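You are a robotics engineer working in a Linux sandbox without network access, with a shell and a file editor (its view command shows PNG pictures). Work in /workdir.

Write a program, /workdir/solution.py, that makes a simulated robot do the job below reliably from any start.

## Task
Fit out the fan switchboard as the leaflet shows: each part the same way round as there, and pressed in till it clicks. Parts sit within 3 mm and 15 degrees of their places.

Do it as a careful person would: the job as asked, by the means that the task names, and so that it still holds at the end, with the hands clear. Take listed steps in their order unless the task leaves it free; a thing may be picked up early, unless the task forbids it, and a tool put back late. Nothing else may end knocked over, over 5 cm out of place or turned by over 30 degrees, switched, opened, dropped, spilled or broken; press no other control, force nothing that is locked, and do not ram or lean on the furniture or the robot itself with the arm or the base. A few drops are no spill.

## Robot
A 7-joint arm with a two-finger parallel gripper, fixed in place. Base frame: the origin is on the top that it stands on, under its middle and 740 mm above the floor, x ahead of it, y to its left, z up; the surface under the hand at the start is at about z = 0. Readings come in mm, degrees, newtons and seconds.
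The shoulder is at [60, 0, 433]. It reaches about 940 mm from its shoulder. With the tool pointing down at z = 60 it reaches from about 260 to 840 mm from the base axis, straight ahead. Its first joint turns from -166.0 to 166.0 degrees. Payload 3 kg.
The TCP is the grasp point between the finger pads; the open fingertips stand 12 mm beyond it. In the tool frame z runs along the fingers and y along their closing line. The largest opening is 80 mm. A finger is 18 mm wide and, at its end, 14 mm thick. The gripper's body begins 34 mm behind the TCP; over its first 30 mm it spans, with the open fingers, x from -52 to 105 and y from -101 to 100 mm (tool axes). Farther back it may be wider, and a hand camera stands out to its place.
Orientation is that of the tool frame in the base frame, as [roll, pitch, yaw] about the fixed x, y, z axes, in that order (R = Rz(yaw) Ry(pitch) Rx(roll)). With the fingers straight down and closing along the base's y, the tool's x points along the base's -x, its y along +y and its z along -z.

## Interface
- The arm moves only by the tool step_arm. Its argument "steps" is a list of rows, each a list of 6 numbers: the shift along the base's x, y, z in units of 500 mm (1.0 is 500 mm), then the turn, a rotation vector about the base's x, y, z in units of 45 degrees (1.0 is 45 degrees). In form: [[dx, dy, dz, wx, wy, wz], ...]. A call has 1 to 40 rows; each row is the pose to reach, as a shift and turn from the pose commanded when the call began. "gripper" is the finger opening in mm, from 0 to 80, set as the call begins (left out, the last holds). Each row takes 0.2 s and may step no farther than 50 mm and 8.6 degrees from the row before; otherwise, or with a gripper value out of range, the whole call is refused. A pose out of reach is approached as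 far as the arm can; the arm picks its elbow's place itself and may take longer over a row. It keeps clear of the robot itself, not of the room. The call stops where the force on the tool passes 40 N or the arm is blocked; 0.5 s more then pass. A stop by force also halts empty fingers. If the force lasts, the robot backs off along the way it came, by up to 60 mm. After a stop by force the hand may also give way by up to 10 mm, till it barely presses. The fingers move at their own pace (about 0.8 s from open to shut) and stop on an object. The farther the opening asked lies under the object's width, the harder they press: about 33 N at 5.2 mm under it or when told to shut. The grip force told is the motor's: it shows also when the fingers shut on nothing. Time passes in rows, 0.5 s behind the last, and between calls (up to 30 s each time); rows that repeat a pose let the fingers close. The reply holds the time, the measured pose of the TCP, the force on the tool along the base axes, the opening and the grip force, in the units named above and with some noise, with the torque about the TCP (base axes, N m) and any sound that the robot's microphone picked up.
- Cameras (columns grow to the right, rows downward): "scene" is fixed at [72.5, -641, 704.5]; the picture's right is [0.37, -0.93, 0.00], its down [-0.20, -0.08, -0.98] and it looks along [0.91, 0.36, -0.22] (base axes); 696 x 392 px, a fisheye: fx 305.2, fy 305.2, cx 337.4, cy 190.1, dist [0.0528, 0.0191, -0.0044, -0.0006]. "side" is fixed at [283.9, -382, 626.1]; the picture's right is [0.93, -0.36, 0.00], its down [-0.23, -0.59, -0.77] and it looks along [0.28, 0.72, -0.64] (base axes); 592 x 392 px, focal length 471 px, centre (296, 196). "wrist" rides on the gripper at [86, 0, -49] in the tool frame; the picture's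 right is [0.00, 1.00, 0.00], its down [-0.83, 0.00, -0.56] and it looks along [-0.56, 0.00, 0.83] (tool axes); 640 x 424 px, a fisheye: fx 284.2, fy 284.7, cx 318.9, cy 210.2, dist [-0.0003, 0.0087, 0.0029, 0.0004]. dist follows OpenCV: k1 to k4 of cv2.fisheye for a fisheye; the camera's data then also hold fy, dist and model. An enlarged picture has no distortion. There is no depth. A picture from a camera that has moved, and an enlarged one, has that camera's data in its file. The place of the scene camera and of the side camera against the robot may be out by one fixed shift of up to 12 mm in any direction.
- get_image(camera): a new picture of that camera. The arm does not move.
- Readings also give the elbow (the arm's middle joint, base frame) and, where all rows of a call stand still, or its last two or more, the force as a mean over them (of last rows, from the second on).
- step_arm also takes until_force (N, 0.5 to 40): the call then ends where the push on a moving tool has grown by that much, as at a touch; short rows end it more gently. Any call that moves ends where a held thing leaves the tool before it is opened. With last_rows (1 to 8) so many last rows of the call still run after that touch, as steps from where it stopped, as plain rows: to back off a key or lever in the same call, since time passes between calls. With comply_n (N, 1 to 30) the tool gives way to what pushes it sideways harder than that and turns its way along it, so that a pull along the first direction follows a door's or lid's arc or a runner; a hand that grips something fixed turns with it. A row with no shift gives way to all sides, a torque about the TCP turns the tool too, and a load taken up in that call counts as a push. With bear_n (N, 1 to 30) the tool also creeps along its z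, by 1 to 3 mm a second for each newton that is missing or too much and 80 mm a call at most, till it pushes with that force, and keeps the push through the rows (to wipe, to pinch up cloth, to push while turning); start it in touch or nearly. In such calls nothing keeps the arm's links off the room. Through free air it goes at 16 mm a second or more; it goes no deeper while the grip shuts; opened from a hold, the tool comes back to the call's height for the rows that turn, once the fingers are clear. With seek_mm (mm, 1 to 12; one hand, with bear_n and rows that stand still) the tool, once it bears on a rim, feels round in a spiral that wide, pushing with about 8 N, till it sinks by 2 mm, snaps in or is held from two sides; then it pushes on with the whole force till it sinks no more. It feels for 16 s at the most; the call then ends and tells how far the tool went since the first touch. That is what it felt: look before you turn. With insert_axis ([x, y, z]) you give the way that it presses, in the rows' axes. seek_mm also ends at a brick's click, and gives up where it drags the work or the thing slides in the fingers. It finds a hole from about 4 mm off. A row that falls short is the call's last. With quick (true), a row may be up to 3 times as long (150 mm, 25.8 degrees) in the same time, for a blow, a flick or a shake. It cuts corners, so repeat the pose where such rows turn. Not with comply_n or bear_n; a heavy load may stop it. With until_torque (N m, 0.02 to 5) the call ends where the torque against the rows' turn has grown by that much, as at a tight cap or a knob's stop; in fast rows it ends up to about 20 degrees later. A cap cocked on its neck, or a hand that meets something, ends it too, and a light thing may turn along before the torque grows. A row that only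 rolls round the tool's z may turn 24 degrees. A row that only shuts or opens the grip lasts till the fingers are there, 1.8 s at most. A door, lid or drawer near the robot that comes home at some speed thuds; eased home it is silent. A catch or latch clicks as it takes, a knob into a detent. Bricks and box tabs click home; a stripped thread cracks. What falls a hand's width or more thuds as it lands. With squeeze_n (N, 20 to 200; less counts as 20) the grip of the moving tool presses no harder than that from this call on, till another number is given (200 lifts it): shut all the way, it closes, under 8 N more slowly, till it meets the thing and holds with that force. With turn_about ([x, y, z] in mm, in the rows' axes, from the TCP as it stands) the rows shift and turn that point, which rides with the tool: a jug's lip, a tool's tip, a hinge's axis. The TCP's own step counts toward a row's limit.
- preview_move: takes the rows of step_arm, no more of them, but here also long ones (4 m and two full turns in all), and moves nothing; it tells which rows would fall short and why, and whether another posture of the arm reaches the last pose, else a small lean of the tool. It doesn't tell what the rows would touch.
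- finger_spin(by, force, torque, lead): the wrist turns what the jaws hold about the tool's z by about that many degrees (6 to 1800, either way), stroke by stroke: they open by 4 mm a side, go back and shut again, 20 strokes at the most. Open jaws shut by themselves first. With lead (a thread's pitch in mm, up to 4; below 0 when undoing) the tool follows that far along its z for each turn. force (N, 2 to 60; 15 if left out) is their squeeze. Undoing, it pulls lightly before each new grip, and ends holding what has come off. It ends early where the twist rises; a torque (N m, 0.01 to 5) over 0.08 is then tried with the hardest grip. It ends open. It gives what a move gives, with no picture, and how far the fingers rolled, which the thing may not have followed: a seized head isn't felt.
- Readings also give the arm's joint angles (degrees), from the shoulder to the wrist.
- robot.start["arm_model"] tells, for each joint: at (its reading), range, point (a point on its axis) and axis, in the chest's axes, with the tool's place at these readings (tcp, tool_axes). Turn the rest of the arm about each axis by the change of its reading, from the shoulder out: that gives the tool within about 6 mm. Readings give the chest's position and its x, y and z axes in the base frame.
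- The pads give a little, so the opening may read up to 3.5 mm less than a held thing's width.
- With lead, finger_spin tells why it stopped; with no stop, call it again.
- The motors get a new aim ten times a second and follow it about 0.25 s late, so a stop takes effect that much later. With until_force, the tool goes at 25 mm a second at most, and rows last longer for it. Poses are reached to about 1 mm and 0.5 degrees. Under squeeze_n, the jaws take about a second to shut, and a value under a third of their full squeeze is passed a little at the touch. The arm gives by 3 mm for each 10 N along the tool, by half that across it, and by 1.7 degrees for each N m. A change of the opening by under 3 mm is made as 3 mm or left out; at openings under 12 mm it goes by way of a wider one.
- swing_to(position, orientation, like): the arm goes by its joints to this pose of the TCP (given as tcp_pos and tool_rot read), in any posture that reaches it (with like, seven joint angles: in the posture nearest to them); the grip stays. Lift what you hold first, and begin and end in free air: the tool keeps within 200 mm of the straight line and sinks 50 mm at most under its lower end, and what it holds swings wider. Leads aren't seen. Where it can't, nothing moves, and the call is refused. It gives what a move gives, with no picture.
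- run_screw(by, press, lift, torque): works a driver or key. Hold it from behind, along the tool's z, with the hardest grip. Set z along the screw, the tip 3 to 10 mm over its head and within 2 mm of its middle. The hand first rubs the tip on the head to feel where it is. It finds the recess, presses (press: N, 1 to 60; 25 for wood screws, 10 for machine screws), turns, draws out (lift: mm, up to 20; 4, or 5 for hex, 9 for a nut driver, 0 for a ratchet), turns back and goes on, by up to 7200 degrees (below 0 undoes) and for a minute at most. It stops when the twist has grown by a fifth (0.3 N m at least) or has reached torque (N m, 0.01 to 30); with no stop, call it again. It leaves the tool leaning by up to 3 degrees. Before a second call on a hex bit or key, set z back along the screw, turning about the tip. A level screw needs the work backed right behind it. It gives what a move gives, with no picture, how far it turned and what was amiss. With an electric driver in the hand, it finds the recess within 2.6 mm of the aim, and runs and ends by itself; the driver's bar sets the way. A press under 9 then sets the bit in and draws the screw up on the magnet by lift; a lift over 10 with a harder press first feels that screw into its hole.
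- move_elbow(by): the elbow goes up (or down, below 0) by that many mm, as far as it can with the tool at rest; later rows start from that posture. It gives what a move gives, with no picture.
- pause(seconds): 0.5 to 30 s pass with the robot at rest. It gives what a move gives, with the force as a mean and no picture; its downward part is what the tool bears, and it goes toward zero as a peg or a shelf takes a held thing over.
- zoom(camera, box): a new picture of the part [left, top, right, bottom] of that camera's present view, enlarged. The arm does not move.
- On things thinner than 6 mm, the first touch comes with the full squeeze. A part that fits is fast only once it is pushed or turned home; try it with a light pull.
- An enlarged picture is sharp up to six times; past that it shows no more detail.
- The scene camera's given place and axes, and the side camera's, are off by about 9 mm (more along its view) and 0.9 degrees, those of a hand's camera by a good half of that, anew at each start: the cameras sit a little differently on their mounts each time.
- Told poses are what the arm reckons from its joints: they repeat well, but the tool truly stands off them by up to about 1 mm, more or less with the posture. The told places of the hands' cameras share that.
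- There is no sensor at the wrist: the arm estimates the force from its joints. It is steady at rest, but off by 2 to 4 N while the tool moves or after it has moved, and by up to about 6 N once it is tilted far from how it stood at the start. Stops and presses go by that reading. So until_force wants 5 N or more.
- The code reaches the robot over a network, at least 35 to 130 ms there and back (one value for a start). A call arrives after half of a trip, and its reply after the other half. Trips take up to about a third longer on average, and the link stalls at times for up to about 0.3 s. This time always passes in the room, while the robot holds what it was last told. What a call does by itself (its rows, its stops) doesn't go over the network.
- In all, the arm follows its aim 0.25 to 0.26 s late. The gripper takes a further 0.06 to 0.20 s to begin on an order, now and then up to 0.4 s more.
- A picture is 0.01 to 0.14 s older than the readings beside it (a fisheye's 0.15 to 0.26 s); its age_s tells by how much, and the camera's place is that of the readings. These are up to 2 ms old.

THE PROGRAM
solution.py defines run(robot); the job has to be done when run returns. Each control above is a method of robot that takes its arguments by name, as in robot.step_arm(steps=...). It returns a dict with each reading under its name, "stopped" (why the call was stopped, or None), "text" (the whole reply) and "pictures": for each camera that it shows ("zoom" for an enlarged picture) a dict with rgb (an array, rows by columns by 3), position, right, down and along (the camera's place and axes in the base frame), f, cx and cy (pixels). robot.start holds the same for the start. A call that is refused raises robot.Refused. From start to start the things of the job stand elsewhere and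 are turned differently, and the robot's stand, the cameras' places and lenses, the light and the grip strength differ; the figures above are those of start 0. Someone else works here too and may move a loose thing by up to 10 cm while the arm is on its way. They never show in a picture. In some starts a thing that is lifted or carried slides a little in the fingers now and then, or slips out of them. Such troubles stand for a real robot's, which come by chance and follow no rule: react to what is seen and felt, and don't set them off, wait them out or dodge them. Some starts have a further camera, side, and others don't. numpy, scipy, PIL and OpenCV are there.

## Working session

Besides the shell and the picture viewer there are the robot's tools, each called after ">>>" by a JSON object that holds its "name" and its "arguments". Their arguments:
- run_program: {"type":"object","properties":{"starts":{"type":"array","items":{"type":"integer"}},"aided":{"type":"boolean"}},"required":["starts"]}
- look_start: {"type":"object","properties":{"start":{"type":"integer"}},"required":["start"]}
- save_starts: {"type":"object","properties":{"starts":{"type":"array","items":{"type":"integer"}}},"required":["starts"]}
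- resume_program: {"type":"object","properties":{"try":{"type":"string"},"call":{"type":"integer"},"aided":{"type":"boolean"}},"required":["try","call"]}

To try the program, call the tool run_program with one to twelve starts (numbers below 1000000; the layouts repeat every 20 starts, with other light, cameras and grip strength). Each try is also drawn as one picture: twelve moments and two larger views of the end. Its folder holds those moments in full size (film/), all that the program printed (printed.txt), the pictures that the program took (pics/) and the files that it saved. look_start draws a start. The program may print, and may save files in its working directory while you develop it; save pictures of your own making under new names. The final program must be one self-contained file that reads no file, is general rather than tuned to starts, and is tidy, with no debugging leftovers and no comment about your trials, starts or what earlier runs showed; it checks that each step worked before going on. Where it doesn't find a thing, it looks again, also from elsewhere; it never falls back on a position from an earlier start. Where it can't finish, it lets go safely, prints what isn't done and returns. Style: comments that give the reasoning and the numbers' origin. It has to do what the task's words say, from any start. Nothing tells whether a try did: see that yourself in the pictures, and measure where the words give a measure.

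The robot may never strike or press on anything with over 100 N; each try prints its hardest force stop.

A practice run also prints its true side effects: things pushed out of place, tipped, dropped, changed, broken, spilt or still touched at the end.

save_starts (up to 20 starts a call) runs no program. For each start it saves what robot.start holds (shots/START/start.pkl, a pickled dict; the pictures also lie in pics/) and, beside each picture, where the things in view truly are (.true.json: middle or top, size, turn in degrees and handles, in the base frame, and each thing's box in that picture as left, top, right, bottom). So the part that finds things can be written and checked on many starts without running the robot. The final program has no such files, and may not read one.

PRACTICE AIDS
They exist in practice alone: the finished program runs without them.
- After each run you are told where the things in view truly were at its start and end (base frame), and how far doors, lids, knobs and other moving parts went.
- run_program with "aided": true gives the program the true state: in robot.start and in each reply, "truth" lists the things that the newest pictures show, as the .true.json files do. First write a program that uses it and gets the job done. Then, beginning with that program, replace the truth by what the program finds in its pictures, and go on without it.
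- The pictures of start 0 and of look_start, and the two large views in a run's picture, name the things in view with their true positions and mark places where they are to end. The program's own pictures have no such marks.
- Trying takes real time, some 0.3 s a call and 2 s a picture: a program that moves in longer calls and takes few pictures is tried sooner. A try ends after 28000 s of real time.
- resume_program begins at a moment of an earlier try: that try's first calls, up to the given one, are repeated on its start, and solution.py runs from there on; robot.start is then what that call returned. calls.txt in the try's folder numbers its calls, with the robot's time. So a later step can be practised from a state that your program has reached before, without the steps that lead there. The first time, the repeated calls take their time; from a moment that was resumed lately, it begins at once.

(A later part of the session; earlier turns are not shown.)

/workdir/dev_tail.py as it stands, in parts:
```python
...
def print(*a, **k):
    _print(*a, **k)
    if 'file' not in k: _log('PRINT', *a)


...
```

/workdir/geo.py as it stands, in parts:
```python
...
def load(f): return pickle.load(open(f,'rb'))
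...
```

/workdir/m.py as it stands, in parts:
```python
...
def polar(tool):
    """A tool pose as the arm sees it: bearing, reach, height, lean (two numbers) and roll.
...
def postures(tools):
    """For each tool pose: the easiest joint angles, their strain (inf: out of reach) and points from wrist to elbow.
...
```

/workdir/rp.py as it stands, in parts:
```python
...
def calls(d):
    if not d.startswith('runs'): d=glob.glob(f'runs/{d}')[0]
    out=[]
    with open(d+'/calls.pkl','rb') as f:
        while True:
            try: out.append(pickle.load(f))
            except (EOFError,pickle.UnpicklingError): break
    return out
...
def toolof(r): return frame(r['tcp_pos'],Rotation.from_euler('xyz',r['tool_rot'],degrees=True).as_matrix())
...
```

```bash
cd /workdir; cat lg.sh; ./lg.sh 045_start6105 200 | head -150
```

```text
#!/bin/bash
# compact log
grep -v -e ' swing ' runs/$1*/log.txt -h | sed -e 's/; the commanded.*//; s/stopped in row \([0-9]*\): the force on the tool changed.*/touch r\1/; s/np.float64//; s/array//; s/the tool went since the first touch/went/; s/stopped in row 10: it sank.*/sank/; s/  */ /g' | cut -c1-${2:-200}
 scan 44 [285. 195.] + ['grey dimmer [233. 201. 11.] up0.1', 'green fuse carrier [382. 263. 8.] up-0.0', 'blue regulator knob [281. 88. 8.] up1.0'] - []
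 scan 44 [158. 11.] + [] - []
 scan 50 [ 335. -165.] + ['cream fan regulator [292. -43. 13.] up1.0', 'black dimmer knob [219. -88. 8.] up1.0'] - []
 scan 54 [498. -16.] + ['white switch [534. 7. 11.] up0.1'] - []
 scan 58 [653. 140.] + ['ivory fuse holder [626. 272. 11.] up0.1', 'white switch [672. 144. 11.] up0.1', 'white switch [753. 377. 11.] up0.1', 'white switch [673. 45. 15.] up1.0'] - []
 scan 64 [815. 303.] + [] - []
 scan 68 [624. 493.] + [] - []
 scan 72 [440. 351.] + ['white switch [408. 349. 11.] up0.1', 'red indicator [488. 368. 11.] up0.1'] - []
survey 72 [483. 153.3 0. ] up1.00 y-45 mount [ 10.2 0.6 -11.9] [-0. 0.7 -0.4] 12 parts leaflet [706. -67. 0.] up1.00 y-46
== 72 t151 step 0 white switch [672.8 45. -0.1] up1.00 y-135
 fallen 80 white switch 25 None
 SETBACK 80 in confirm the white switch is not where it was
PRINT Step 1: the white switch is not where it was.
 fallen 91 white socket 120 None
 fallen 91 white socket 25 [-211.8 241.4 24.4] up0.41 y-121
 scan 91 [671. 46.] + ['white socket [793. 127. 30.] up0.4'] - []
== 91 t183 step 0 white switch [525.9 18.9 9.1] up0.12 y-147
 confirm 97 [ 0.1 -0.2 -0.3] [-0.1 0.1 0. ] [0.96, 0.92, 0.96]
 take 102 [ -0. 479. 15. 0. 0. 57.] w 45.0 reads 44.9 cost 0.0
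 put 110 [ 52. 588. 61. -0. -0. 30.]
== 110 t232 step 0 white switch [398.5 454.4 9.1] up0.12 y-67
 confirm 118 [ 0.3 -0.7 -1.9] [-0.8 -0.1 0.1] [0.87, 0.88, 0.99]
 take 123 [ 52. 588. 17. 15. 26. -150.] w 45.1 reads 44.9 cost 1.1
 put 131 [ 53. 577. 72. -26. 46. -29.]
== 131 t267 step 0 white switch [404. 460. 0.] up1.00 y173
 confirm 137 [-0.9 1. -0.1] [-0. 0.3 0.4] [0.97, 0.97, 0.79]
 take 142 [ 53. 573. 34. 0. 0. -210.] w 45.0 reads 44.4 cost 0.2
 seat [0.2 0.3 0.2] [ 0. -0. -0.1] [0.91]
 line_up 151 in hand [0.5 0.2 0.2] [ 0.1 -0.7 0.1] [0.9, 0.88] home [-1. -0.8 45.1] [-0.1 -1. -0.1]
 call 153 t 305.8 {'until_force': 8} [560.9, 181.1, 63.3] F [1.1, -1.2, -0.3] w 44.4 touch r7
 call 156 t 315.9 {'bear_n': 30, 'seek_mm': 3} [561.9, 179.7, 58.0] F [0.8, 0.3, 1.9] w 44.1 went: [0.5, -1.3, -5.3]|heard: snap|sank
 press 157 True [ 0.4 -1.1 0.4] [ 0.1 -0.1 0.2] F [2.0, 0.5, 1.0]
 seat [0.8 1.3 0.6] [ 0. -0. -0.] [0.97]
 verify 160 [ 0.1 -0.1 0. ] [ 0.1 0.2 -0.1] [0.97, 0.93] clicked
== 160 t320 step 1 white switch [407.6 363.4 9.1] up0.12 y-177
 confirm 164 [ 0. -0.4 -0.8] [-0.1 -0.1 0. ] [0.86, 0.85, 0.95]
 take 169 [ 44. 486. 16. 15. -13. -49.] w 45.0 reads 44.9 cost 3.7
 put 175 [ 52. 495. 74. 0. 55. -0.]
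== 175 t346 step 1 white switch [365.3 389.7 0. ] up1.00 y142
 confirm 185 [-0.6 0.6 -0.1] [ 0. 0.2 -0.3] [0.93, 0.94, 0.77]
 take 190 [ 52. 495. 34. 0. 0. -180.] w 45.0 reads 44.4 cost 0.0
 seat [0.6 1.3 0.1] [ 0. -0. -0.] [0.9]
 line_up 200 in hand [0.4 0.2 0.5] [-0. -0.4 0.1] [0.87, 0.88] home [ 0.1 -1.1 44.8] [-0.1 -0.3 -0. ]
 call 202 t 388.5 {'until_force': 8} [540.5, 158.3, 63.9] F [2.5, 1.3, -0.1] w 44.4 touch r7
 call 205 t 400.0 {'bear_n': 30, 'seek_mm': 3} [538.8, 159.7, 56.3] F [2.8, -0.2, 0.3] w 44.1 went: [-1.7, 1.3, -7.6]|heard: snap|sank
 call 210 t 407.6 {'bear_n': 30} [540.5, 159.0, 60.8] F [-8.7, -1.3, 28.1] w 43.8 
 press 211 True [-0.4 0.2 -1.8] [ 0. -0.1 -0.1] F [-0.6, 0.9, 8.4]
 seat [0.9 1.1 0.2] [ 0. -0. -0.3] [0.97]
 verify 214 [ 0.1 -0.1 -0.1] [-0. 0.2 0.2] [0.97, 0.91] clicked
== 214 t412 step 2 white switch [658.6 137. 9.1] up0.12 y-64
 confirm 218 [ 0.3 -0.7 0.6] [-0.1 0.1 -0.1] [0.95, 0.85, 0.95]
 take 223 [ 13. 633. 16. -5. -1. -104.] w 36.7 reads 34.8 cost 1.2
 put 231 [ 51. 495. 62. -5. -0. -91.]
== 231 t442 step 2 white switch [355. 376.5 9.1] up0.12 y-38
 confirm 237 [ 0.3 0.1 -1.6] [-0.1 -0.1 -0. ] [0.88, 0.99, 0.88]
 take 242 [ 52. 503. 17. 0. 30. -180.] w 45.0 reads 44.9 cost 1.0
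 put 252 [ 52. 497. 73. 0. 53. 0.]
== 252 t477 step 2 white switch [364. 388. 0.] up1.00 y142
 confirm 262 [-0.4 1.1 -0.1] [0.1 0.3 0.3] [0.91, 0.91, 0.73]
 take 267 [ 52. 493. 34. 0. 0. -180.] w 45.0 reads 44.4 cost 0.0
 seat [0.6 0.8 0.2] [ 0. -0. -0.4] [0.89]
 line_up 277 in hand [ 0.9 0.2 -2.9] [-0. -0.9 -0. ] [0.83, 0.87] home [-0.1 -1.6 41.6] [ 0.2 -0.9 0.6]
 call 279 t 519.1 {'until_force': 8} [518.8, 137.4, 72.9] F [0.7, 1.2, -3.8] w 44.1 touch r5
 call 282 t 531.5 {'bear_n': 30, 'seek_mm': 3} [519.2, 139.7, 61.4] F [0.5, 0.8, 1.6] w 43.8 went: [-0.4, 2.0, -7.1]|heard: snap|sank
 press 283 True [-1.3 1.3 0.5] [ 0.6 0.4 -1.1] F [1.2, 2.2, 1.1]
 seat [-0.5 0.2 0.4] [ 0. -0. 0.4] [0.97]
 verify 286 [-0. 0.1 0.1] [-0.3 -0.2 0.3] [0.97, 0.91] clicked
== 286 t536 step 3 white switch [750.6 362.9 9.1] up0.12 y-11
 confirm 290 [0.1 0.9 1.4] [-0.1 -0.2 -0. ] [0.94, 0.94, 0.95]
 take 295 [ 29. 797. 17. 11. -10. -49.] w 45.0 reads 44.9 cost 0.2
 put 301 [ 52. 502. 62. -0. -15. 0.]
== 301 t565 step 3 white switch [355. 376.4 9.1] up0.12 y-38
 confirm 311 [ 0.2 0.1 -0.9] [-0.5 -0. 0.1] [0.88, 0.99, 0.87]
 take 316 [ 52. 504. 17. 0. 30. -180.] w 45.1 reads 44.9 cost 1.0
 call 320 t 596.6 {} [366.6, 391.7, 67.4] F [0.1, 0.1, -2.4] w 40.9 stopped in row 16: the held thing left the tool
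 SETBACK 320 in travel the arm stopped in row 16: the held thing left the tool
PRINT Step 4: the arm stopped in row 16: the held thing left the tool.
 scan 329 [367. 392.] + ['white switch [354. 379. 11.] up0.1'] - []
== 329 t608 step 3 white switch [362.4 391.4 9.1] up0.11 y147
 confirm 333 [ 0.1 0.1 -0.7] [0. 0.1 0. ] [0.86, 0.89, 0.98]
 take 338 [ 52. 470. 17. 2. -20. -4.] w 45.0 reads 44.9 cost 3.5
 put 344 [ 53. 490. 73. 28. 48. 30.]
== 344 t636 step 3 white switch [358. 388.9 0. ] up1.00 y113
 confirm 354 [-0.9 0.8 -0.2] [0. 0.3 0.3] [0.94, 0.78, 0.82]
 take 359 [ 53. 490. 34. 0. 0. -150.] w 45.0 reads 44.4 cost 0.0
 seat [-0.5 0.2 0.2] [0. 0. 0.3] [0.9]
 line_up 367 in hand [0.7 0.3 0.5] [ 0.1 -1.1 0. ] [0.91, 0.92] home [-0.4 -0.5 44.7] [ 0.1 -0.8 -0.3]
 call 369 t 675.4 {'until_force': 8} [497.5, 117.1, 69.4] F [0.7, -0.4, -1.9] w 44.4 touch r5
 call 372 t 688.0 {'bear_n': 30, 'seek_mm': 3} [495.8, 117.5, 61.0] F [3.3, 0.6, -1.4] w 44.1 went: [-2.6, 0.1, -4.0]|sank
 call 374 t 691.5 {'bear_n': 30} [496.6, 117.3, 57.7] F [-5.6, 0.1, 27.4] w 44.1 heard: snap
 press 375 True [1.1 0.9 0.3] [ 0.9 -0.7 0.2] F [2.0, 1.1, 6.1]
 seat [ 0.8 -0.5 0.2] [ 0. -0.1 0. ] [0.95]
 verify 378 [ 0. -0. -0.] [-0. 0.2 0.2] [0.95, 0.91] clicked
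== 378 t696 step 4 red indicator [474.9 374.1 9.1] up0.12 y65
 confirm 385 [ 0.5 0.4 -0.2] [ 0. -0.4 0.1] [0.91, 0.98, 0.98]
 take 390 [ 40. 569. 15. 0. 0. -116.] w 45.0 reads 44.9 cost 0.0
 put 398 [ 44. 586. 61. -0. 0. -180.]
== 398 t732 step 4 red indicator [465.9 386.4 9.1] up0.12 y134
 confirm 402 [-0.2 -0.3 -1.6] [-0.5 -0. 0.1] [0.98, 0.97, 0.96]
 take 407 [ 44. 585. 17. -0. 30. -180.] w 45.0 reads 44.9 cost 1.0
 put 417 [ 44. 572. 72. -27. 46. -30.]
== 417 t762 step 4 red indicator [468. 396. 0.] up1.00 y-16
 confirm 421 [-1.6 0.6 -0.5] [0. 0.4 2.5] [0.96, 1.0, 1.0]
 take 426 [ 44. 570. 34. 0. 0. -33.] w 45.0 reads 44.4 cost 0.0
 seat [ 0.5 -1. 0.1] [ 0. 0. -0.] [0.92]
 line_up 430 in hand [0.3 0.1 0.6] [-0.1 -1. -0.1] [0.9, 0.93] home [ 0. 0.5 45.3] [ 0.2 -1.2 0.3]
 call 432 t 786.1 {'until_force': 8} [475.6, 95.8, 64.1] F [1.4, 0.6, 3.4] w 44.4 touch r6
 call 435 t 795.4 {'bear_n': 30, 'seek_mm': 3} [477.7, 96.0, 58.1] F [1.2, 2.1, -1.5] w 44.1 went: [2.0, 0.5, -6.2]|heard: snap|sank
 press 436 True [-1.6 -1.8 0.4] [-0.3 0.3 -0.3] F [0.9, -0.1, 0.6]
 seat [-0.8 0.5 0.3] [ 0. -0. 0.5] [0.96]
 verify 439 [-0. -0.1 -0. ] [ 0.2 0. -0.1] [0.96, 0.99] clicked
== 439 t799 step 5 ivory fuse holder [627.2 286.1 9. ] up0.12 y-3
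 confirm 443 [ 0. 1. -1.2] [ 0.5 -0.3 -0.1] [0.99, 0.96, 0.97]
 take 448 [ 25. 624. 15. 0. 0. -61.] w 45.0 reads 44.9 cost 0.0
 put 457 [ 43. 591. 61. -0. 0. -180.]
== 457 t836 step 5 ivory fuse holder [473.6 386.2 9.1] up0.12 y133
 confirm 461 [-0.2 0.9 -0.6] [-0.3 0.1 -0. ] [0.97, 1.0, 1.0]
 take 466 [ 43. 592. 17. -0. 30. -180.] w 45.0 reads 44.9 cost 1.0
 call 468 t 851.8 {} [491.2, 404.5, 67.3] F [-0.5, 0.5, -0.9] w 40.0 stopped in row 4: the held thing left the tool
 SETBACK 468 in travel the arm stopped in row 4: the held thing left the tool
PRINT Step 6: the arm stopped in row 4: the held thing left the tool.
 scan 479 [491. 404.] + ['ivory fuse holder [524. 431. 16.] up-1.0'] - []
== 479 t867 step 5 ivory fuse holder [524.5 430.8 30. ] up-1.00 y128
 confirm 485 [-0.4 0.1 -0.2] [0.1 0.1 0.6] [0.97, 0.98, 0.98]
 take 490 [ 43. 638. 16. 3. 32. -174.] w 45.0 reads 44.1 cost 2.3
 put 500 [ 44. 575. 66. -0. 43. -0.]
== 500 t908 step 5 ivory fuse holder [490.3 409.6 9.1] up0.12 y-46
 confirm 504 [-0.4 -2.3 -2.4] [-6. 0. 0.8] [0.98, 0.99, 0.99]
 take 509 [ 44. 571. 17. 3. -25. -6.] w 45.0 reads 44.9 cost 1.8
 put 515 [ 44. 578. 75. -27. 47. -30.]
== 515 t935 step 5 ivory fuse holder [476.3 397. 0. ] up1.00 y-16
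 confirm 519 [-1.1 0.2 -0. ] [0.1 0.2 1.4] [0.99, 1.0, 1.0]
 take 524 [ 44. 576. 34. 0. 0. -31.] w 45.0 reads 44.4 cost 0.0
 seat [-0.7 0.9 0.2] [0. 0. 0.4] [0.95]
 line_up 528 in hand [ 0.2 0.3 -3. ] [0. 0.6 0. ] [0.98, 0.96] home [-1.4 -0.9 41.9] [ 0.2 0.6 -0.2]
 call 530 t 959.4 {'until_force': 8} [457.4, 75.7, 67.1] F [1.6, -0.1, -2.8] w 44.1 touch r6
 call 533 t 971.0 {'bear_n': 30, 'seek_mm': 3} [455.0, 76.0, 61.2] F [2.7, 0.7, -1.8] w 43.8 went: [-2.5, 0.5, -5.8]|heard: snap|sank
 press 534 True [1.2 1.9 1.1] [ 0.6 -0.5 0.9] F [2.2, 1.4, -0.1]
 seat [ 0.8 -0.7 0.1] [ 0. -0. -0.6] [0.96]
 verify 537 [-0. 0.1 0.2] [-0.2 -0.1 0.2] [0.96, 0.99] clicked
== 537 t975 step 6 green fuse carrier [392.2 255.3 7.9] up-0.00 y-125
 confirm 545 [-0.3 -0. 0.5] [-0.9 0.9 -0.1] [0.99, 0.91, 0.89]
 take 550 [ 40. 413. 16. -31. -9. 74.] w 32.1 reads 31.3 cost 3.5
 put 558 [ 47. 451. 67. 0. 50. 0.]
== 558 t1008 step 6 green fuse carrier [365.3 325.4 0. ] up1.00 y-43
 confirm 562 [ 0.1 -0.5 -0.6] [ 0. -0.1 -0.3] [0.8, 0.79, 0.47]
 take 567 [ 47. 446. 25. 0. 0. 0.] w 32.0 reads 31.6 cost 0.0
 seat [ 1. -0.9 0. ] [ 0. -0. -0.6] [0.98]
 line_up 571 in hand [-0.7 0.2 -0.4] [ 0.1 -0.2 0.1] [0.99, 0.87] home [ 2.2 1.5 34.3] [-0.1 0.2 1. ]
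 call 573 t 1031.5 {'until_force': 8} [453.0, 74.2, 81.3] F [-0.8, 0.0, 6.9] w 31.3 touch r3
```

View /workdir/runs/045_start6105/film.png

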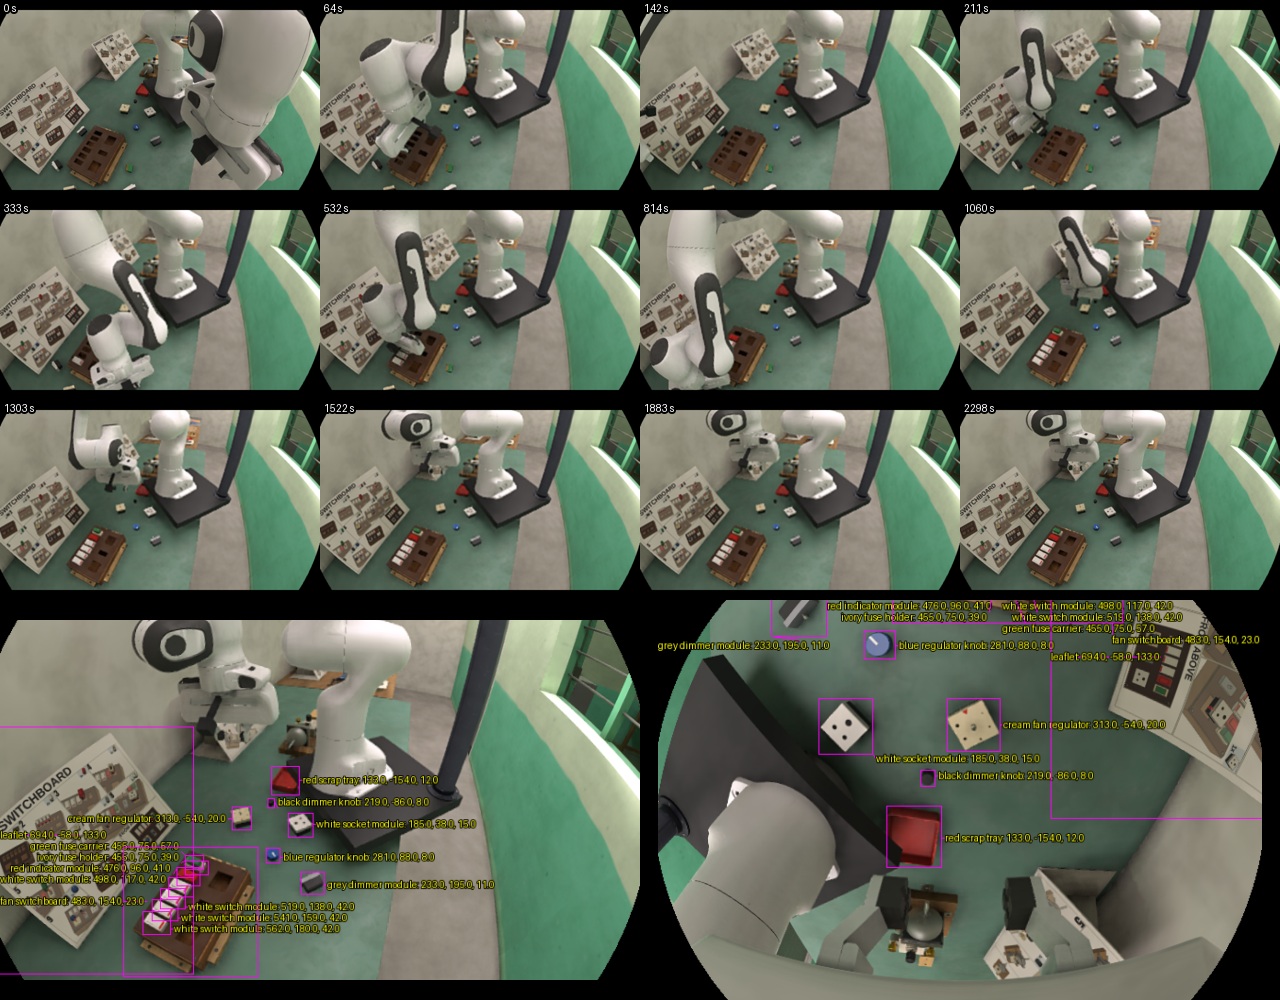

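```bash
cd /workdir; ./lg.sh 045_start6105 220 | sed -n 151,215p; echo; ./lg.sh 045_start6105 220 | wc -l; grep -c PREVIEW runs/045_start6105/log.txt;  grep -c REFUSED runs/045_start6105/log.txt
```

```text
 call 576 t 1039.8 {'bear_n': 30, 'seek_mm': 3} [455.5, 75.7, 71.4] F [0.6, 1.9, 0.0] w 31.0 went: [2.3, 1.6, -9.8]|heard: snap|sank
 press 577 True [-2.6 -0.3 -1.4] [ 0. -0.2 0.2] F [0.4, 0.6, 0.9]
 seat [ 0.1 -0.5 0.2] [ 0. -0. -0.5] [0.93]
 verify 580 [ 0.1 0.2 -0.3] [-0.2 0.1 -0. ] [0.93, 1.0] clicked
== 580 t1044 step 7 cream fan regulator [292.5 -42.5 -0.2] up1.00 y143
 confirm 588 [ 1. 0.6 -0. ] [-0.1 -0.2 -0.1] [1.0, 0.95, 0.95]
 take 593 [-10. 236. 34. 0. 0. 117.] w 45.0 reads 44.4 cost 2.8
 call 595 t 1072.2 {} [299.8, -41.1, 114.4] F [1.2, 1.6, 0.1] w 41.2 stopped in row 4: the held thing left the tool
 SETBACK 595 in travel the arm stopped in row 4: the held thing left the tool
PRINT Step 8: the arm stopped in row 4: the held thing left the tool.
 PREVIEW 599 (row 1: joint 5, 6 at its end (1 is at the shoulder); short by 194.0 mm and 0.0 degrees; another posture of the arm reaches the last pose)
 PREVIEW 600 (row 1: joint 5, 6 at its end (1 is at the shoulder); short by 124.0 mm and 0.0 degrees; another posture of the arm reaches the last pose)
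 PREVIEW 601 (row 1: joint 5, 6 at its end (1 is at the shoulder); short by 194.0 mm and 0.0 degrees; another posture of the arm reaches the last pose)
 PREVIEW 602 (row 1: joint 5, 6 at its end (1 is at the shoulder); short by 124.0 mm and 0.0 degrees; another posture of the arm reaches the last pose)
 PREVIEW 603 (row 1: joint 5, 6 at its end (1 is at the shoulder); short by 194.0 mm and 0.0 degrees; another posture of the arm reaches the last pose)
 PREVIEW 604 (row 1: joint 5, 6 at its end (1 is at the shoulder); short by 124.0 mm and 0.0 degrees; another posture of the arm reaches the last pose)
 PREVIEW 605 (row 1: joint 5, 6 at its end (1 is at the shoulder); short by 194.0 mm and 0.0 degrees; another posture of the arm reaches the last pose)
 PREVIEW 606 (row 1: joint 5, 6 at its end (1 is at the shoulder); short by 124.0 mm and 0.0 degrees; another posture of the arm reaches the last pose)
 scan 606 [300. -41.] + [] - []
 PREVIEW 607 (row 1: joint 5, 6 at its end (1 is at the shoulder); short by 194.0 mm and 0.0 degrees; another posture of the arm reaches the last pose)
 PREVIEW 608 (row 1: joint 5, 6 at its end (1 is at the shoulder); short by 124.0 mm and 0.0 degrees; another posture of the arm reaches the last pose)
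 PREVIEW 609 (row 1: joint 5, 6 at its end (1 is at the shoulder); short by 194.0 mm and 0.0 degrees; another posture of the arm reaches the last pose)
 PREVIEW 610 (row 1: joint 5, 6 at its end (1 is at the shoulder); short by 124.0 mm and 0.0 degrees; another posture of the arm reaches the last pose)
 PREVIEW 611 (row 1: joint 5, 6 at its end (1 is at the shoulder); short by 194.0 mm and 0.0 degrees; another posture of the arm reaches the last pose)
 PREVIEW 612 (row 1: joint 5, 6 at its end (1 is at the shoulder); short by 124.0 mm and 0.0 degrees; another posture of the arm reaches the last pose)
 PREVIEW 613 (row 1: joint 5, 6 at its end (1 is at the shoulder); short by 194.0 mm and 0.0 degrees; another posture of the arm reaches the last pose)
 PREVIEW 614 (row 1: joint 5, 6 at its end (1 is at the shoulder); short by 124.0 mm and 0.0 degrees; another posture of the arm reaches the last pose)
 scan 614 [300. -41.] + [] - []
 PREVIEW 615 (row 1: joint 5, 6 at its end (1 is at the shoulder); short by 194.0 mm and 0.0 degrees; another posture of the arm reaches the last pose)
 PREVIEW 616 (row 1: joint 5, 6 at its end (1 is at the shoulder); short by 124.0 mm and 0.0 degrees; another posture of the arm reaches the last pose)
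 PREVIEW 617 (row 1: joint 5, 6 at its end (1 is at the shoulder); short by 194.0 mm and 0.0 degrees; another posture of the arm reaches the last pose)
 PREVIEW 618 (row 1: joint 5, 6 at its end (1 is at the shoulder); short by 124.0 mm and 0.0 degrees; another posture of the arm reaches the last pose)
 PREVIEW 619 (row 1: joint 5, 6 at its end (1 is at the shoulder); short by 194.0 mm and 0.0 degrees; another posture of the arm reaches the last pose)
 PREVIEW 620 (row 1: joint 5, 6 at its end (1 is at the shoulder); short by 124.0 mm and 0.0 degrees; another posture of the arm reaches the last pose)
 PREVIEW 621 (row 1: joint 5, 6 at its end (1 is at the shoulder); short by 194.0 mm and 0.0 degrees; another posture of the arm reaches the last pose)
 PREVIEW 622 (row 1: joint 5, 6 at its end (1 is at the shoulder); short by 124.0 mm and 0.0 degrees; another posture of the arm reaches the last pose)
 scan 622 [300. -41.] + [] - []
 PREVIEW 623 (row 1: joint 5, 6 at its end (1 is at the shoulder); short by 194.0 mm and 0.0 degrees; another posture of the arm reaches the last pose)
 PREVIEW 624 (row 1: joint 5, 6 at its end (1 is at the shoulder); short by 124.0 mm and 0.0 degrees; another posture of the arm reaches the last pose)
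 PREVIEW 625 (row 1: joint 5, 6 at its end (1 is at the shoulder); short by 194.0 mm and 0.0 degrees; another posture of the arm reaches the last pose)
 PREVIEW 626 (row 1: joint 5, 6 at its end (1 is at the shoulder); short by 124.0 mm and 0.0 degrees; another posture of the arm reaches the last pose)
 PREVIEW 627 (row 1: joint 5, 6 at its end (1 is at the shoulder); short by 194.0 mm and 0.0 degrees; another posture of the arm reaches the last pose)
 PREVIEW 628 (row 1: joint 5, 6 at its end (1 is at the shoulder); short by 124.0 mm and 0.0 degrees; another posture of the arm reaches the last pose)
 PREVIEW 629 (row 1: joint 5, 6 at its end (1 is at the shoulder); short by 194.0 mm and 0.0 degrees; another posture of the arm reaches the last pose)
 PREVIEW 630 (row 1: joint 5, 6 at its end (1 is at the shoulder); short by 124.0 mm and 0.0 degrees; another posture of the arm reaches the last pose)
 scan 630 [ 335. -165.] + [] - []
 scan 630 [158. 11.] + [] - []
 PREVIEW 631 (row 1: joint 5, 6 at its end (1 is at the shoulder); short by 194.0 mm and 0.0 degrees; another posture of the arm reaches the last pose)
 PREVIEW 632 (row 1: joint 5, 6 at its end (1 is at the shoulder); short by 124.0 mm and 0.0 degrees; another posture of the arm reaches the last pose)
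 PREVIEW 633 (row 1: joint 5, 6 at its end (1 is at the shoulder); short by 194.0 mm and 0.0 degrees; another posture of the arm reaches the last pose)
 PREVIEW 634 (row 1: joint 5, 6 at its end (1 is at the shoulder); short by 124.0 mm and 0.0 degrees; another posture of the arm reaches the last pose)
 PREVIEW 635 (row 1: joint 5, 6 at its end (1 is at the shoulder); short by 194.0 mm and 0.0 degrees; another posture of the arm reaches the last pose)
 PREVIEW 636 (row 1: joint 5, 6 at its end (1 is at the shoulder); short by 124.0 mm and 0.0 degrees; another posture of the arm reaches the last pose)
 PREVIEW 637 (row 1: joint 5, 6 at its end (1 is at the shoulder); short by 194.0 mm and 0.0 degrees; another posture of the arm reaches the last pose)
 PREVIEW 638 (row 1: joint 5, 6 at its end (1 is at the shoulder); short by 124.0 mm and 0.0 degrees; another posture of the arm reaches the last pose)
 scan 638 [498. -16.] + [] - []
 PREVIEW 639 (row 1: joint 5, 6 at its end (1 is at the shoulder); short by 194.0 mm and 0.0 degrees; another posture of the arm reaches the last pose)
 PREVIEW 640 (row 1: joint 5, 6 at its end (1 is at the shoulder); short by 124.0 mm and 0.0 degrees; another posture of the arm reaches the last pose)
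 PREVIEW 641 (row 1: joint 5, 6 at its end (1 is at the shoulder); short by 194.0 mm and 0.0 degrees; another posture of the arm reaches the last pose)
 PREVIEW 642 (row 1: joint 5, 6 at its end (1 is at the shoulder); short by 124.0 mm and 0.0 degrees; another posture of the arm reaches the last pose)
 PREVIEW 643 (row 1: joint 5, 6 at its end (1 is at the shoulder); short by 194.0 mm and 0.0 degrees; another posture of the arm reaches the last pose)
 PREVIEW 644 (row 1: joint 5, 6 at its end (1 is at the shoulder); short by 124.0 mm and 0.0 degrees; another posture of the arm reaches the last pose)
 PREVIEW 645 (row 1: joint 5, 6 at its end (1 is at the shoulder); short by 194.0 mm and 0.0 degrees; another posture of the arm reaches the last pose)
 PREVIEW 646 (row 1: joint 5, 6 at its end (1 is at the shoulder); short by 124.0 mm and 0.0 degrees; another posture of the arm reaches the last pose)
 scan 646 [285. 195.] + [] - []

2429
2002
0
```

```bash
cd /workdir; cat src/s4_arm.py; cat rp.py
```

```text
# ---------------------------------------------------------------- the arm
# Link lengths and joint ranges are those of robot.start["arm_model"], the ranges less 2 degrees.

SHOULDER = np.array([60.0, 0, 433])
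UPPER_ARM, FOREARM, ELBOW_JOG, WRIST_JOG, HAND_LENGTH = 316, 384, 82.5, 88, 207
JOINT_RANGES = np.array([(-164, 164), (-99, 99), (-164, 164), (6, 174), (-164, 164), (-33, 179), (-209, 119)])
STRAIGHT_DOWN = pose(turn=180 * Y)
MAST_SIDE = 90  # past this bearing the arm comes near the camera mast on its own stand
GIVE = 0.3      # mm for each newton along the tool
TOUCH = 8       # the force reading is off by up to 6 N, so only this much is surely a touch


def polar(tool):
    """A tool pose as the arm sees it: bearing, reach, height, lean (two numbers) and roll.

    Roll is 0 with the camera toward the robot and runs with the last joint, so it is cut where
    that joint's range has its gap. Blending these numbers never winds the wrist into its stop.
    """
    offset = tool[:3, 3] - SHOULDER
    axes = pose(turn=-bearing(offset) * Z) @ tool
    lean = tipping(-Z, axes[:3, 2])
    x = (pose(turn=-lean) @ axes)[:3, 0]
    roll = wrap(np.degrees(np.arctan2(x[1], -x[0])) + 45) - 45
    return np.array([bearing(offset), norm(offset[:2]), tool[2, 3], lean[0], lean[1], roll])


def from_polar(numbers):
    around, reach, height, lean_x, lean_y, roll = numbers
    return (pose((*SHOULDER[:2], 0), around * Z) @ pose((reach, 0, height), (lean_x, lean_y, 0))
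            @ STRAIGHT_DOWN @ pose(turn=roll * Z))


def tool_at(joints):
    """The tool's pose at these joint angles."""
    offsets = [SHOULDER, 0 * Z, UPPER_ARM * Z, ELBOW_JOG * X,
               FOREARM * Z - ELBOW_JOG * X, 0 * Z, HAND_LENGTH * Z - WRIST_JOG * X]
    return np.linalg.multi_dot([pose(offset, angle * axis) for offset, angle, axis in zip(offsets, joints, (Z, Y) * 4)])


def swung(v, axis, angle):
    cos, sin = np.cos(angle)[..., None], np.sin(angle)[..., None]
    return v * cos + np.cross(axis, v) * sin + axis * dot(axis, v)[..., None] * (1 - cos)


def angle_about(a, b, axis):
    return np.arctan2(dot(np.cross(a, b), axis), dot(a, b))


def postures(tools):
    """For each tool pose: the easiest joint angles, their strain (inf: out of reach) and points from wrist to elbow.

    With the last joint set, the other six follow in closed form. Strain grows as the elbow leaves
    the upright plane, the forearm twists or a joint nears its stop; the robot's own choice of
    posture follows the unstrained ones.
    """
    rolls = np.array([polar(tool)[5] for tool in tools])
    q7 = np.radians(rolls[:, None] + np.repeat(np.arange(-90, 91, 2.5), 2))
    branch = np.resize([1, -1], q7.shape[1])
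    x, y, z, tcp = (tools[:, None, :3, k] for k in range(4))
    jog = y * np.sin(q7)[..., None] - x * np.cos(q7)[..., None]
    wrist = tcp - HAND_LENGTH * z - WRIST_JOG * jog
    span, line = norm(wrist - SHOULDER), unit(wrist - SHOULDER)
    upper, fore = np.hypot(UPPER_ARM, ELBOW_JOG), np.hypot(FOREARM, ELBOW_JOG)
    upper_skew, fore_skew = np.arctan2(ELBOW_JOG, UPPER_ARM), np.arctan2(ELBOW_JOG, FOREARM)
    with np.errstate(invalid='ignore', divide='ignore'):
        q4 = np.arccos((span ** 2 - upper ** 2 - fore ** 2) / (2 * upper * fore)) + upper_skew + fore_skew
        splay = np.arccos((span ** 2 + fore ** 2 - upper ** 2) / (2 * span * fore)) + fore_skew
        ahead, aside = dot(z, line), dot(jog, line)
        q6 = np.arctan2(aside, ahead) + branch * np.arccos(np.cos(splay) / np.hypot(ahead, aside))
        q6 = (q6 + np.pi / 2) % (2 * np.pi) - np.pi / 2
        fore_axis = z * np.cos(q6)[..., None] + jog * np.sin(q6)[..., None]
        elbow_axis = unit(np.cross(line, fore_axis))
        upper_axis = swung(fore_axis, elbow_axis, -q4)
        sign = np.sign(dot(np.cross(Z, upper_axis), elbow_axis))
        q1 = np.arctan2(sign * upper_axis[..., 1], sign * upper_axis[..., 0])
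        q2 = sign * np.arccos(upper_axis[..., 2].clip(-1, 1))
        q3 = angle_about(heading(np.degrees(q1) + 90), elbow_axis, upper_axis)
        q5 = angle_about(elbow_axis, np.cross(jog, z), fore_axis)
        joints = np.degrees(np.stack([q1, q2, q3, q4, q5, q6, q7], -1))
        margin = np.minimum(joints - JOINT_RANGES[:, 0], JOINT_RANGES[:, 1] - joints)
        strain = (joints[..., 2] / 40) ** 2 + (joints[..., 4] / 70) ** 2 + ((15 - margin).clip(0) ** 2).sum(-1) / 100
        strain = np.where((margin.min(-1) > 0) & (strain < 6), strain, np.inf)
    best = np.arange(len(tools)), strain.argmin(1)
    wrist, jog, fore_axis = wrist[best], jog[best], np.nan_to_num(fore_axis[best])
    elbow = wrist - FOREARM * fore_axis + ELBOW_JOG * np.cross(np.nan_to_num(elbow_axis[best]), fore_axis)
    bulge = 60 * np.cross(jog, z[:, 0])  # the forearm holds the wrist from one side
    flange = wrist + WRIST_JOG * jog
    # While the hand rolls, the robot may swing the wrist round it by up to 60 degrees from this posture.
    links = ([flange + swung(wrist + bulge - flange, z[:, 0], np.radians(swing)) for swing in range(-60, 61, 30)]
             + [flange, wrist + bulge - 120 * fore_axis]
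             + [wrist - way * fore_axis for way in (0, 90, 180, 270, FOREARM)] + [elbow])
    return joints[best], strain[best], np.stack(links, 1)


def between(start, goal, step, turn=7.0):
    """Poses on the straight way to the goal, at most `step` mm and `turn` degrees apart."""
    shift, rotation = difference(start, goal)
    count = int(max(norm(shift) / step, norm(rotation) / turn)) + 1
    return [frame(start[:3, 3] + shift * s, pose(turn=rotation * s)[:3, :3] @ start[:3, :3])
            for s in np.arange(1, count + 1) / count]


class Arm:
    """The robot's controls, in terms of poses."""

    def __init__(self, robot):
        self.robot, self.reading = robot, robot.start
        self.lens = robot.start['pictures']['wrist']
        self.camera = inverse(self.tool) @ camera_pose(self.lens)
        self.mount = np.eye(4)
        self.clicked = False  # set when the microphone hears a part snap home

    @property
    def tool(self):
        axes = Rotation.from_euler('xyz', self.reading['tool_rot'], degrees=True).as_matrix()
        return frame(self.reading['tcp_pos'], axes)

    @property
    def opening(self):
        return self.reading['width']

    @property
    def pinches(self):
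        """Whether the fingers press on something other than each other."""
        return self.opening > 6 and self.reading['finger_force'] > 5

    def rows(self, poses):
        tool, rows, last = self.tool, [], np.zeros(3)
        for T in poses:
            shift, turn = difference(tool, T)
            # Past half a turn the rotation vector must grow on rather than flip.
            last = min(turn, turn - 360 * unit(turn), key=lambda option: norm(option - last))
            rows.append(np.r_[shift / 500, last / 45].round(6).tolist())
        return rows

    def call(self, control, **arguments):
        try:
            return getattr(self.robot, control)(**arguments)
        except self.robot.Refused as refusal:
            raise Setback(f'{control} was refused: {refusal}') from refusal

    def step(self, poses, **options):
        self.reading = self.call('step_arm', steps=self.rows(poses), **options)
        self.clicked |= 'snap' in self.reading['text']
        return self.reading['stopped']

    def wait(self, rows=2, **options):
        return self.step([self.tool] * rows, **options)

    def move(self, waypoints, step=35, **options):
        """Go through the waypoints and come to rest, so that a picture may follow."""
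        poses = [self.tool]
        for waypoint in waypoints:
            poses += between(poses[-1], waypoint, step)
        poses = poses[1:] + poses[-1:]
        while poses:
            # A call takes 40 rows, and its rotation vectors must stay well under half a turn.
            count = 1 + len(list(itertools.takewhile(lambda T: norm(difference(self.tool, T)[1]) < 110, poses[:39])))
            stopped = self.step(poses[:count], **options)
            if stopped:
                raise (Slip if 'left the tool' in stopped else Setback)('the arm ' + stopped.split(';')[0])
            poses = poses[count:]
        shift, turn = difference(self.tool, waypoints[-1])
        if norm(shift) > 15 or norm(turn) > 4:
            raise Setback('the arm fell short of its goal')

    def feel(self, goal):
        """Creep straight to the goal, but stop at a touch and ease off. Gives the way that was left."""
        if not self.step([*between(self.tool, goal, 5), goal], until_force=TOUCH):
            return 0.0
        left = norm(difference(self.tool, goal)[0])
        self.ease()
        return left

    def ease(self):
        """Rise by as much as the arm has given way, so that it no longer presses down."""
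        self.step([raised(self.tool, GIVE * max(0, self.reading['wrist_force'][2]))] * 2)

    def swing(self, tool, joints):
        self.reading = self.call(
            'swing_to', position=tool[:3, 3].tolist(), like=[float(angle) for angle in joints],
            orientation=Rotation.from_matrix(tool[:3, :3]).as_euler('xyz', degrees=True).tolist())

    def unhook(self):
        """Free a forearm that reaches round the far side of the robot's camera mast, at (-160, 170) and 980 tall.

        The arm unfolds away from the mast, stands up straight, turns to the front and comes down there.
        """
        q1, q2, q3, q4, *wrist = self.reading['joint angles']
        if polar(self.tool)[0] > MAST_SIDE and self.reading['elbow'][0] < -80:
            for joints in ((q1, q2, q3, q4 - 40, *wrist), (q1, -25, q3, 40, 0, 70, 0),
                           (70, -25, 0, 40, 0, 70, 0), (70, -20, 0, 110, 0, 60, 0)):
                self.swing(tool_at(joints), joints)

    def unwind(self, tolerance):
        """As the wrist rolls, the elbow drifts aside; swing it back to the posture that the plans assume."""
        drift = abs(postures(self.tool[None])[0][0] - self.reading['joint angles']).max()
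        if not drift > tolerance:
            return
        # By the arm's model the tool sags by up to drift^2 / 85 mm on the way.
        above = raised(self.tool, min(drift ** 2 / 85, 60))
        joints, strain, _ = postures(above[None])
        if strain[0] < 1.5:
            self.step(between(self.tool, above, 35))
            with contextlib.suppress(Setback):
                self.swing(self.tool, joints[0])

    def follow(self, route, goal, then, cramped, **options):
        """Follow a route and sink to the goal, leg by leg, while the robot expects to get there and on to `then`.

        The elbow drifts by up to 0.8 mm for each degree that a leg turns, so near a wall the legs are short.
        """
        turn, tolerance = (45, 6) if cramped else (150, 20)
        legs = np.array_split(route, 1 + int(abs(polar(route[-1]) - polar(route[0]))[[0, 3, 4, 5]].sum() / turn))
        for leg in legs:
            if not self.reaches([*leg, goal, *then] if leg is legs[-1] else leg):
                return False
            # The repeated pose lets the lagging arm reach the corner instead of cutting it.
            self.move([leg[0], *leg], **options)
            self.unwind(tolerance)
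        self.move([goal])
        return True

    def reaches(self, waypoints):
        """Whether the robot itself expects to follow these waypoints from where it stands."""
        spaced = waypoints[::-1][::len(waypoints) // 40 + 1][::-1]
        try:
            return 'fall short' not in self.robot.preview_move(steps=self.rows(spaced))['text']
        except self.robot.Refused:
            return False

    def look(self, spot=None, radius=None):
        """The wrist camera's whole picture, or an enlarged one of what lies within `radius` of the spot."""
        if spot is None:
            picture = self.call('get_image', camera='wrist')['pictures']['wrist']
        else:
            local = apply(inverse(self.tool @ self.mount @ self.camera), spot)
            size = np.array(self.lens['rgb'].shape[1::-1])
            half = int(np.clip(self.lens['f'] * radius / norm(local), 40, 190))
            middle = pixels(self.lens, local).clip(half, size - half).astype(int)
            box = [*(middle - half).tolist(), *(middle + half).tolist()]
            picture = self.call('zoom', camera='wrist', box=box)['pictures']['zoom']
        # The camera's told place stands a millimetre or two off the tool's; all is measured from the tool.
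        return View({**picture, 'position': apply(self.tool, self.camera[:3, 3])}, self.tool, self.opening, self.mount)


"""Replay helpers."""
import pickle,cv2,numpy as np,glob
import m
from m import *
def calls(d):
    if not d.startswith('runs'): d=glob.glob(f'runs/{d}')[0]
    out=[]
    with open(d+'/calls.pkl','rb') as f:
        while True:
            try: out.append(pickle.load(f))
            except (EOFError,pickle.UnpicklingError): break
    return out
def decoded(r):
    r=dict(r); r['pictures']={k:dict(p,rgb=cv2.imdecode(p['rgb'],1)) for k,p in r['pictures'].items()}; return r
def toolof(r): return frame(r['tcp_pos'],Rotation.from_euler('xyz',r['tool_rot'],degrees=True).as_matrix())
def views(d,mount=np.eye(4),only=None):
    V={}; C=calls(d); cam=inverse(toolof(C[0][2]))@camera_pose(C[0][2]['pictures']['wrist'])
    for n,(name,kw,r) in enumerate(C):
        if isinstance(r,str): continue
        if 'tcp_pos' in r: last=r
        if name in('zoom','get_image') and (only is None or n in only):
            p=list(decoded(r)['pictures'].values())[0]; p['position']=apply(toolof(last),cam[:3,3]); V[n]=View(p,toolof(last),last['width'],mount)
    return V
class End(BaseException): pass
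class Replay:
    class Refused(Exception): pass
    def __init__(s,d,stop=10**9): s.c=calls(d); s.n=0; s.start=decoded(s.c[0][2]); s.stop=stop
    def __getattr__(s,name):
        def call(**kw):
            s.n+=1
            if s.n>=len(s.c) or s.n>s.stop: raise End()
            nm,k,r=s.c[s.n]
            if nm!=name: print('DIVERGED at',s.n,nm,name); raise End()
            if isinstance(r,str): raise s.Refused(r)
            return decoded(r)
        return call
def draw(v,items,gain=1.3):
    im=(255*(v.picture['rgb'][:,:,::-1]/255.)**(1/gain)).astype(np.uint8).copy()
    for solids,T,*bl in items:
        P,N=v.outline(solids,T,bl[0] if bl else ())
        if len(P)<2: continue
        fine=max(.35,1.2*v.pixel_size(P.mean(0))); ok=abs(nearest_edges(v,P,N,2*fine))<fine
        for u,o in zip(v.pixels(P),ok): cv2.circle(im,(int(u[0]*16),int(u[1]*16)),20,(0,255,255) if o else (0,0,255),-1,cv2.LINE_AA,4)
    return im
def tile(ims,n,out='v/a.png',s=1):
    ims=[cv2.resize(i,(640,640)) if i.shape[:2]!=ims[0].shape[:2] else i for i in ims]
    ims=[cv2.copyMakeBorder(i,0,640-i.shape[0],0,640-i.shape[1],0) for i in ims]
    while len(ims)%n: ims.append(np.zeros_like(ims[0]))
    M=np.vstack([np.hstack(ims[i:i+n]) for i in range(0,len(ims),n)])
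    cv2.imwrite(out,cv2.resize(M,None,fx=s,fy=s,interpolation=cv2.INTER_AREA))
np.set_printoptions(suppress=True,precision=2,linewidth=170)
NAMES={'white switch module':SWITCH,'red indicator module':INDICATOR,'ivory fuse holder':HOLDER,'green fuse carrier':CARRIER,'cream fan regulator':REGULATOR,'grey dimmer module':DIMMER,'white socket module':SOCKET,'black dimmer knob':BLACK_KNOB,'blue regulator knob':BLUE_KNOB}
def true_poses(s):
    """(kind,[candidate poses]) of the start layout"""
    import tr
    out=[]
    for t in tr.truth(s%20):
        if t['name'] in NAMES:
            k=NAMES[t['name']]; h=k.corners[:,2].max(); c=[]
            for f in ((0,180) if t['tilt'] else (0,)):
                for g in ((0,180) if t['tilt'] and k is SWITCH else (0,)):
                    c.append(pose(t['centre'],(t['yaw']+f)*Z)@pose(turn=t['tilt']*Y)@pose((0,0,-h/2),g*Z))
            out.append((k,c))
    return out
import zlib
def state(d,n):
    f=[f for f in sorted(glob.glob(f'runs/{d}/ck_*')) if int(f[-6:-2])<=n][-1]
    S=pickle.loads(zlib.decompress(open(f,'rb').read()))
    def P(e):
        p=Piece(KINDS[e[0]],None); p.__dict__.update(e[1]); return p
    b=Bench(); b.furnish(S['board'],S['leaflet']); b.bare,b.clutter=S["bare"],S["clutter"].astype(np.float32)
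    b.loose=[P(e) for e in S['loose']]; b.fitted={s:P(e) for s,e in S['fitted'].items()}
    return b,S['mount']
def dd(a,b):
    D=inverse(a)@b; return f'{D[:3,3]} {turn_of(D)}'

def some_views(d,ns,mount):
    V={}
    with open(glob.glob(f'runs/{d}')[0]+'/calls.pkl','rb') as f:
        for n in range(max(ns)+1):
            name,kw,r=pickle.load(f)
            if isinstance(r,str): continue
            if n==0: cam=inverse(toolof(r))@camera_pose(r['pictures']['wrist'])
            if 'tcp_pos' in r: last=r
            if n in ns and r.get('pictures'):
                p=list(decoded(r)['pictures'].values())[0]; p['position']=apply(toolof(last),cam[:3,3]); V[n]=View(p,toolof(last),last['width'],mount)
    return V
```

```bash
cd /workdir; cat > e62.py <<'E'
from rp import *
import pickle
with open('runs/045_start6105/calls.pkl','rb') as f:
    for n in range(640):
        name,kw,r=pickle.load(f)
        if isinstance(r,str): continue
        if 578<=n<=602 or (n>602 and 'tcp_pos' in r and name!='preview_move'):
            if 'tcp_pos' in r and name not in('zoom',):
                T=toolof(r); j,s,_=postures(T[None])
                print(n,name,len(kw.get('steps',[])),polar(T).round(),np.round(r['joint angles']),'model',j[0].round(),s.round(1),'elbow',np.round(r['elbow']), r.get('stopped'))
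            else: print(n,name, r['text'][-150:].replace('\n',' ') if name=='preview_move' else '')
E
python e62.py; ./lg.sh 045_start6105 220 | grep -v PREVIEW | sed -n 162,420p | grep -v '+ \[\] - \[\]' | head -40; grep PREVIEW runs/045_start6105/log.txt | cut -d'(' -f2- | sed 's/short by.*degrees//' | sort | uniq -c | sort -rn | head
```

```text
578 step_arm 3 [ 11. 403.  71.   0.  -0. -33.] [ 10.  31.   1. 150.  -0.  -1. -34.] model [ 10.  31.   1. 149.  -0.  -1. -33.] [0.] elbow [289.  41. 662.] None
579 step_arm 5 [ 11. 403. 117.   0.  -0. -33.] [ 10.  22.   1. 153.  -0.   5. -34.] model [ 10.  22.   1. 153.  -0.   5. -33.] [0.] elbow [250.  34. 697.] None
580 zoom 
581 preview_move every row is in reach
582 step_arm 25 [  0. 320.  98.   0.  -0.  41.] [ -2.  23.  10. 163.  36.  -7.  13.] model [ -0.  22.   0. 165.  -0.  -7.  41.] [0.4] elbow [257.   9. 694.] None
583 step_arm 1 [  0. 320. 113.   0.  -0.  41.] [  2.  19.   7. 164.  36.  -4.  14.] model [ -0.  18.  -1. 166.  -7.  -4.  46.] [0.5] elbow [238.  17. 706.] None
584 swing_to 0 [  0. 319. 112.  -0.  -0.  41.] [  1.  18.  -2. 166.  -7.  -4.  47.] model [  1.  18.   1. 166.   3.  -4.  39.] [0.5] elbow [236.  -1. 708.] None
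585 preview_move every row is in reach
586 step_arm 24 [-10. 237.  80.  -0.  -0. 116.] [-24.  30.  18. 174.  23. -24.  97.] model [-23.  30.  17. 174.  21. -24.  99.] [2.9] elbow [276. -69. 668.] None
587 step_arm 2 [-10. 236.  79.   0.   0. 116.] [-25.  30.  19. 174.  22. -24.  97.] model [-24.  30.  17. 174.  20. -24.  99.] [2.8] elbow [275. -73. 668.] None
588 zoom 
589 step_arm 2 [-10. 237.  79.  -0.   0. 117.] [-24.  30.  18. 174.  24. -24.  97.] model [-21.  29.  14. 174.  18. -23. 102.] [2.7] elbow [276. -68. 668.] None
590 step_arm 10 [-10. 236.  35.  -0.  -0. 117.] [-24.  44.  16. 168.  21. -32.  96.] model [-18.  42.  10. 169.  14. -31. 104.] [2.8] elbow [321. -91. 608.] None
591 step_arm 2 [-10. 236.  35.  -0.  -0. 117.] [-24.  44.  16. 168.  21. -32.  96.] model [-18.  42.  10. 169.  13. -31. 104.] [2.8] elbow [321. -91. 608.] None
592 step_arm 2 [-10. 236.  35.  -0.  -0. 117.] [-24.  44.  16. 168.  21. -32.  96.] model [-18.  42.  10. 169.  13. -31. 104.] [2.8] elbow [321. -91. 607.] None
593 step_arm 4 [-10. 235.  55.  -0.  -0. 117.] [-24.  38.  17. 171.  22. -29.  97.] model [-19.  37.  11. 171.  14. -29. 104.] [2.7] elbow [304. -82. 634.] None
594 preview_move every row is in reach
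595 step_arm 26 [-10. 243. 114.   0.  -0. 116.] [-39.  23.  42. 172.  57. -18.  70.] model [ 17.  19.  -6. 162. 111.   2.  26.] [2.6] elbow [234. -71. 700.] stopped in row 4: the held thing left the tool; the commanded pose is now the measured one
596 step_arm 4 [-10. 243. 114.   0.  -0. 116.] [-39.  23.  42. 172.  57. -18.  70.] model [ 17.  19.  -6. 162. 111.   2.  26.] [2.6] elbow [234. -71. 700.] None
597 step_arm 2 [-10. 243. 114.   0.  -0. 116.] [-39.  23.  42. 172.  57. -18.  70.] model [ 17.  19.  -6. 162. 111.   2.  26.] [2.6] elbow [234. -71. 700.] None
598 step_arm 4 [-10. 243. 160.   0.  -0. 115.] [-52.  18.  57. 160. 121. -17.   7.] model [-68.  29.  73. 165. 101. -28.  25.] [inf] elbow [201. -67. 720.] None
599 preview_move  17, 18, 19 (row 1: joint 5, 6 at its end (1 is at the shoulder); short by 194.0 mm and 0.0 degrees; another posture of the arm reaches the last pose)
600 preview_move  17, 18, 19 (row 1: joint 5, 6 at its end (1 is at the shoulder); short by 124.0 mm and 0.0 degrees; another posture of the arm reaches the last pose)
601 preview_move  17, 18, 19 (row 1: joint 5, 6 at its end (1 is at the shoulder); short by 194.0 mm and 0.0 degrees; another posture of the arm reaches the last pose)
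602 preview_move  17, 18, 19 (row 1: joint 5, 6 at its end (1 is at the shoulder); short by 124.0 mm and 0.0 degrees; another posture of the arm reaches the last pose)
PRINT Step 8: no cream fan regulator is to be seen.
== 894 t1076 step 8 grey dimmer [232.8 214.5 9.1] up0.11 y3
 SETBACK 966 in advance the grey dimmer cannot be got at
PRINT Step 9: the grey dimmer cannot be got at.
== 977 t1332 step 8 grey dimmer [232.8 214.5 9.1] up0.11 y3
 SETBACK 1057 in advance the grey dimmer cannot be got at
PRINT Step 9: the grey dimmer cannot be got at.
PRINT Step 9: no grey dimmer is to be seen.
== 1356 t1426 step 9 white socket [803.6 133.2 24.4] up0.41 y104
 SETBACK 1392 in advance the white socket cannot be got at
PRINT Step 10: the white socket cannot be got at.
== 1403 t1646 step 9 white socket [803.6 133.2 24.4] up0.41 y104
 SETBACK 1447 in advance the white socket cannot be got at
PRINT Step 10: the white socket cannot be got at.
PRINT Step 10: no white socket is to be seen.
PRINT Step 8: no cream fan regulator is to be seen.
PRINT Step 9: no grey dimmer is to be seen.
   1980 row 1: joint 5, 6 at its end (1 is at the shoulder); ; another posture of the arm reaches the last pose)
     16 row 2: joint 5, 6 at its end (1 is at the shoulder); ; another posture of the arm reaches the last pose)
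      3 row 7: joint 5, 6 at its end (1 is at the shoulder); ; another posture of the arm reaches the last pose)
      2 row 8: joint 5, 6 at its end (1 is at the shoulder); ; another posture of the arm reaches the last pose)
      1 row 9: joint 5, 6 at its end (1 is at the shoulder); ; another posture of the arm reaches the last pose)
```

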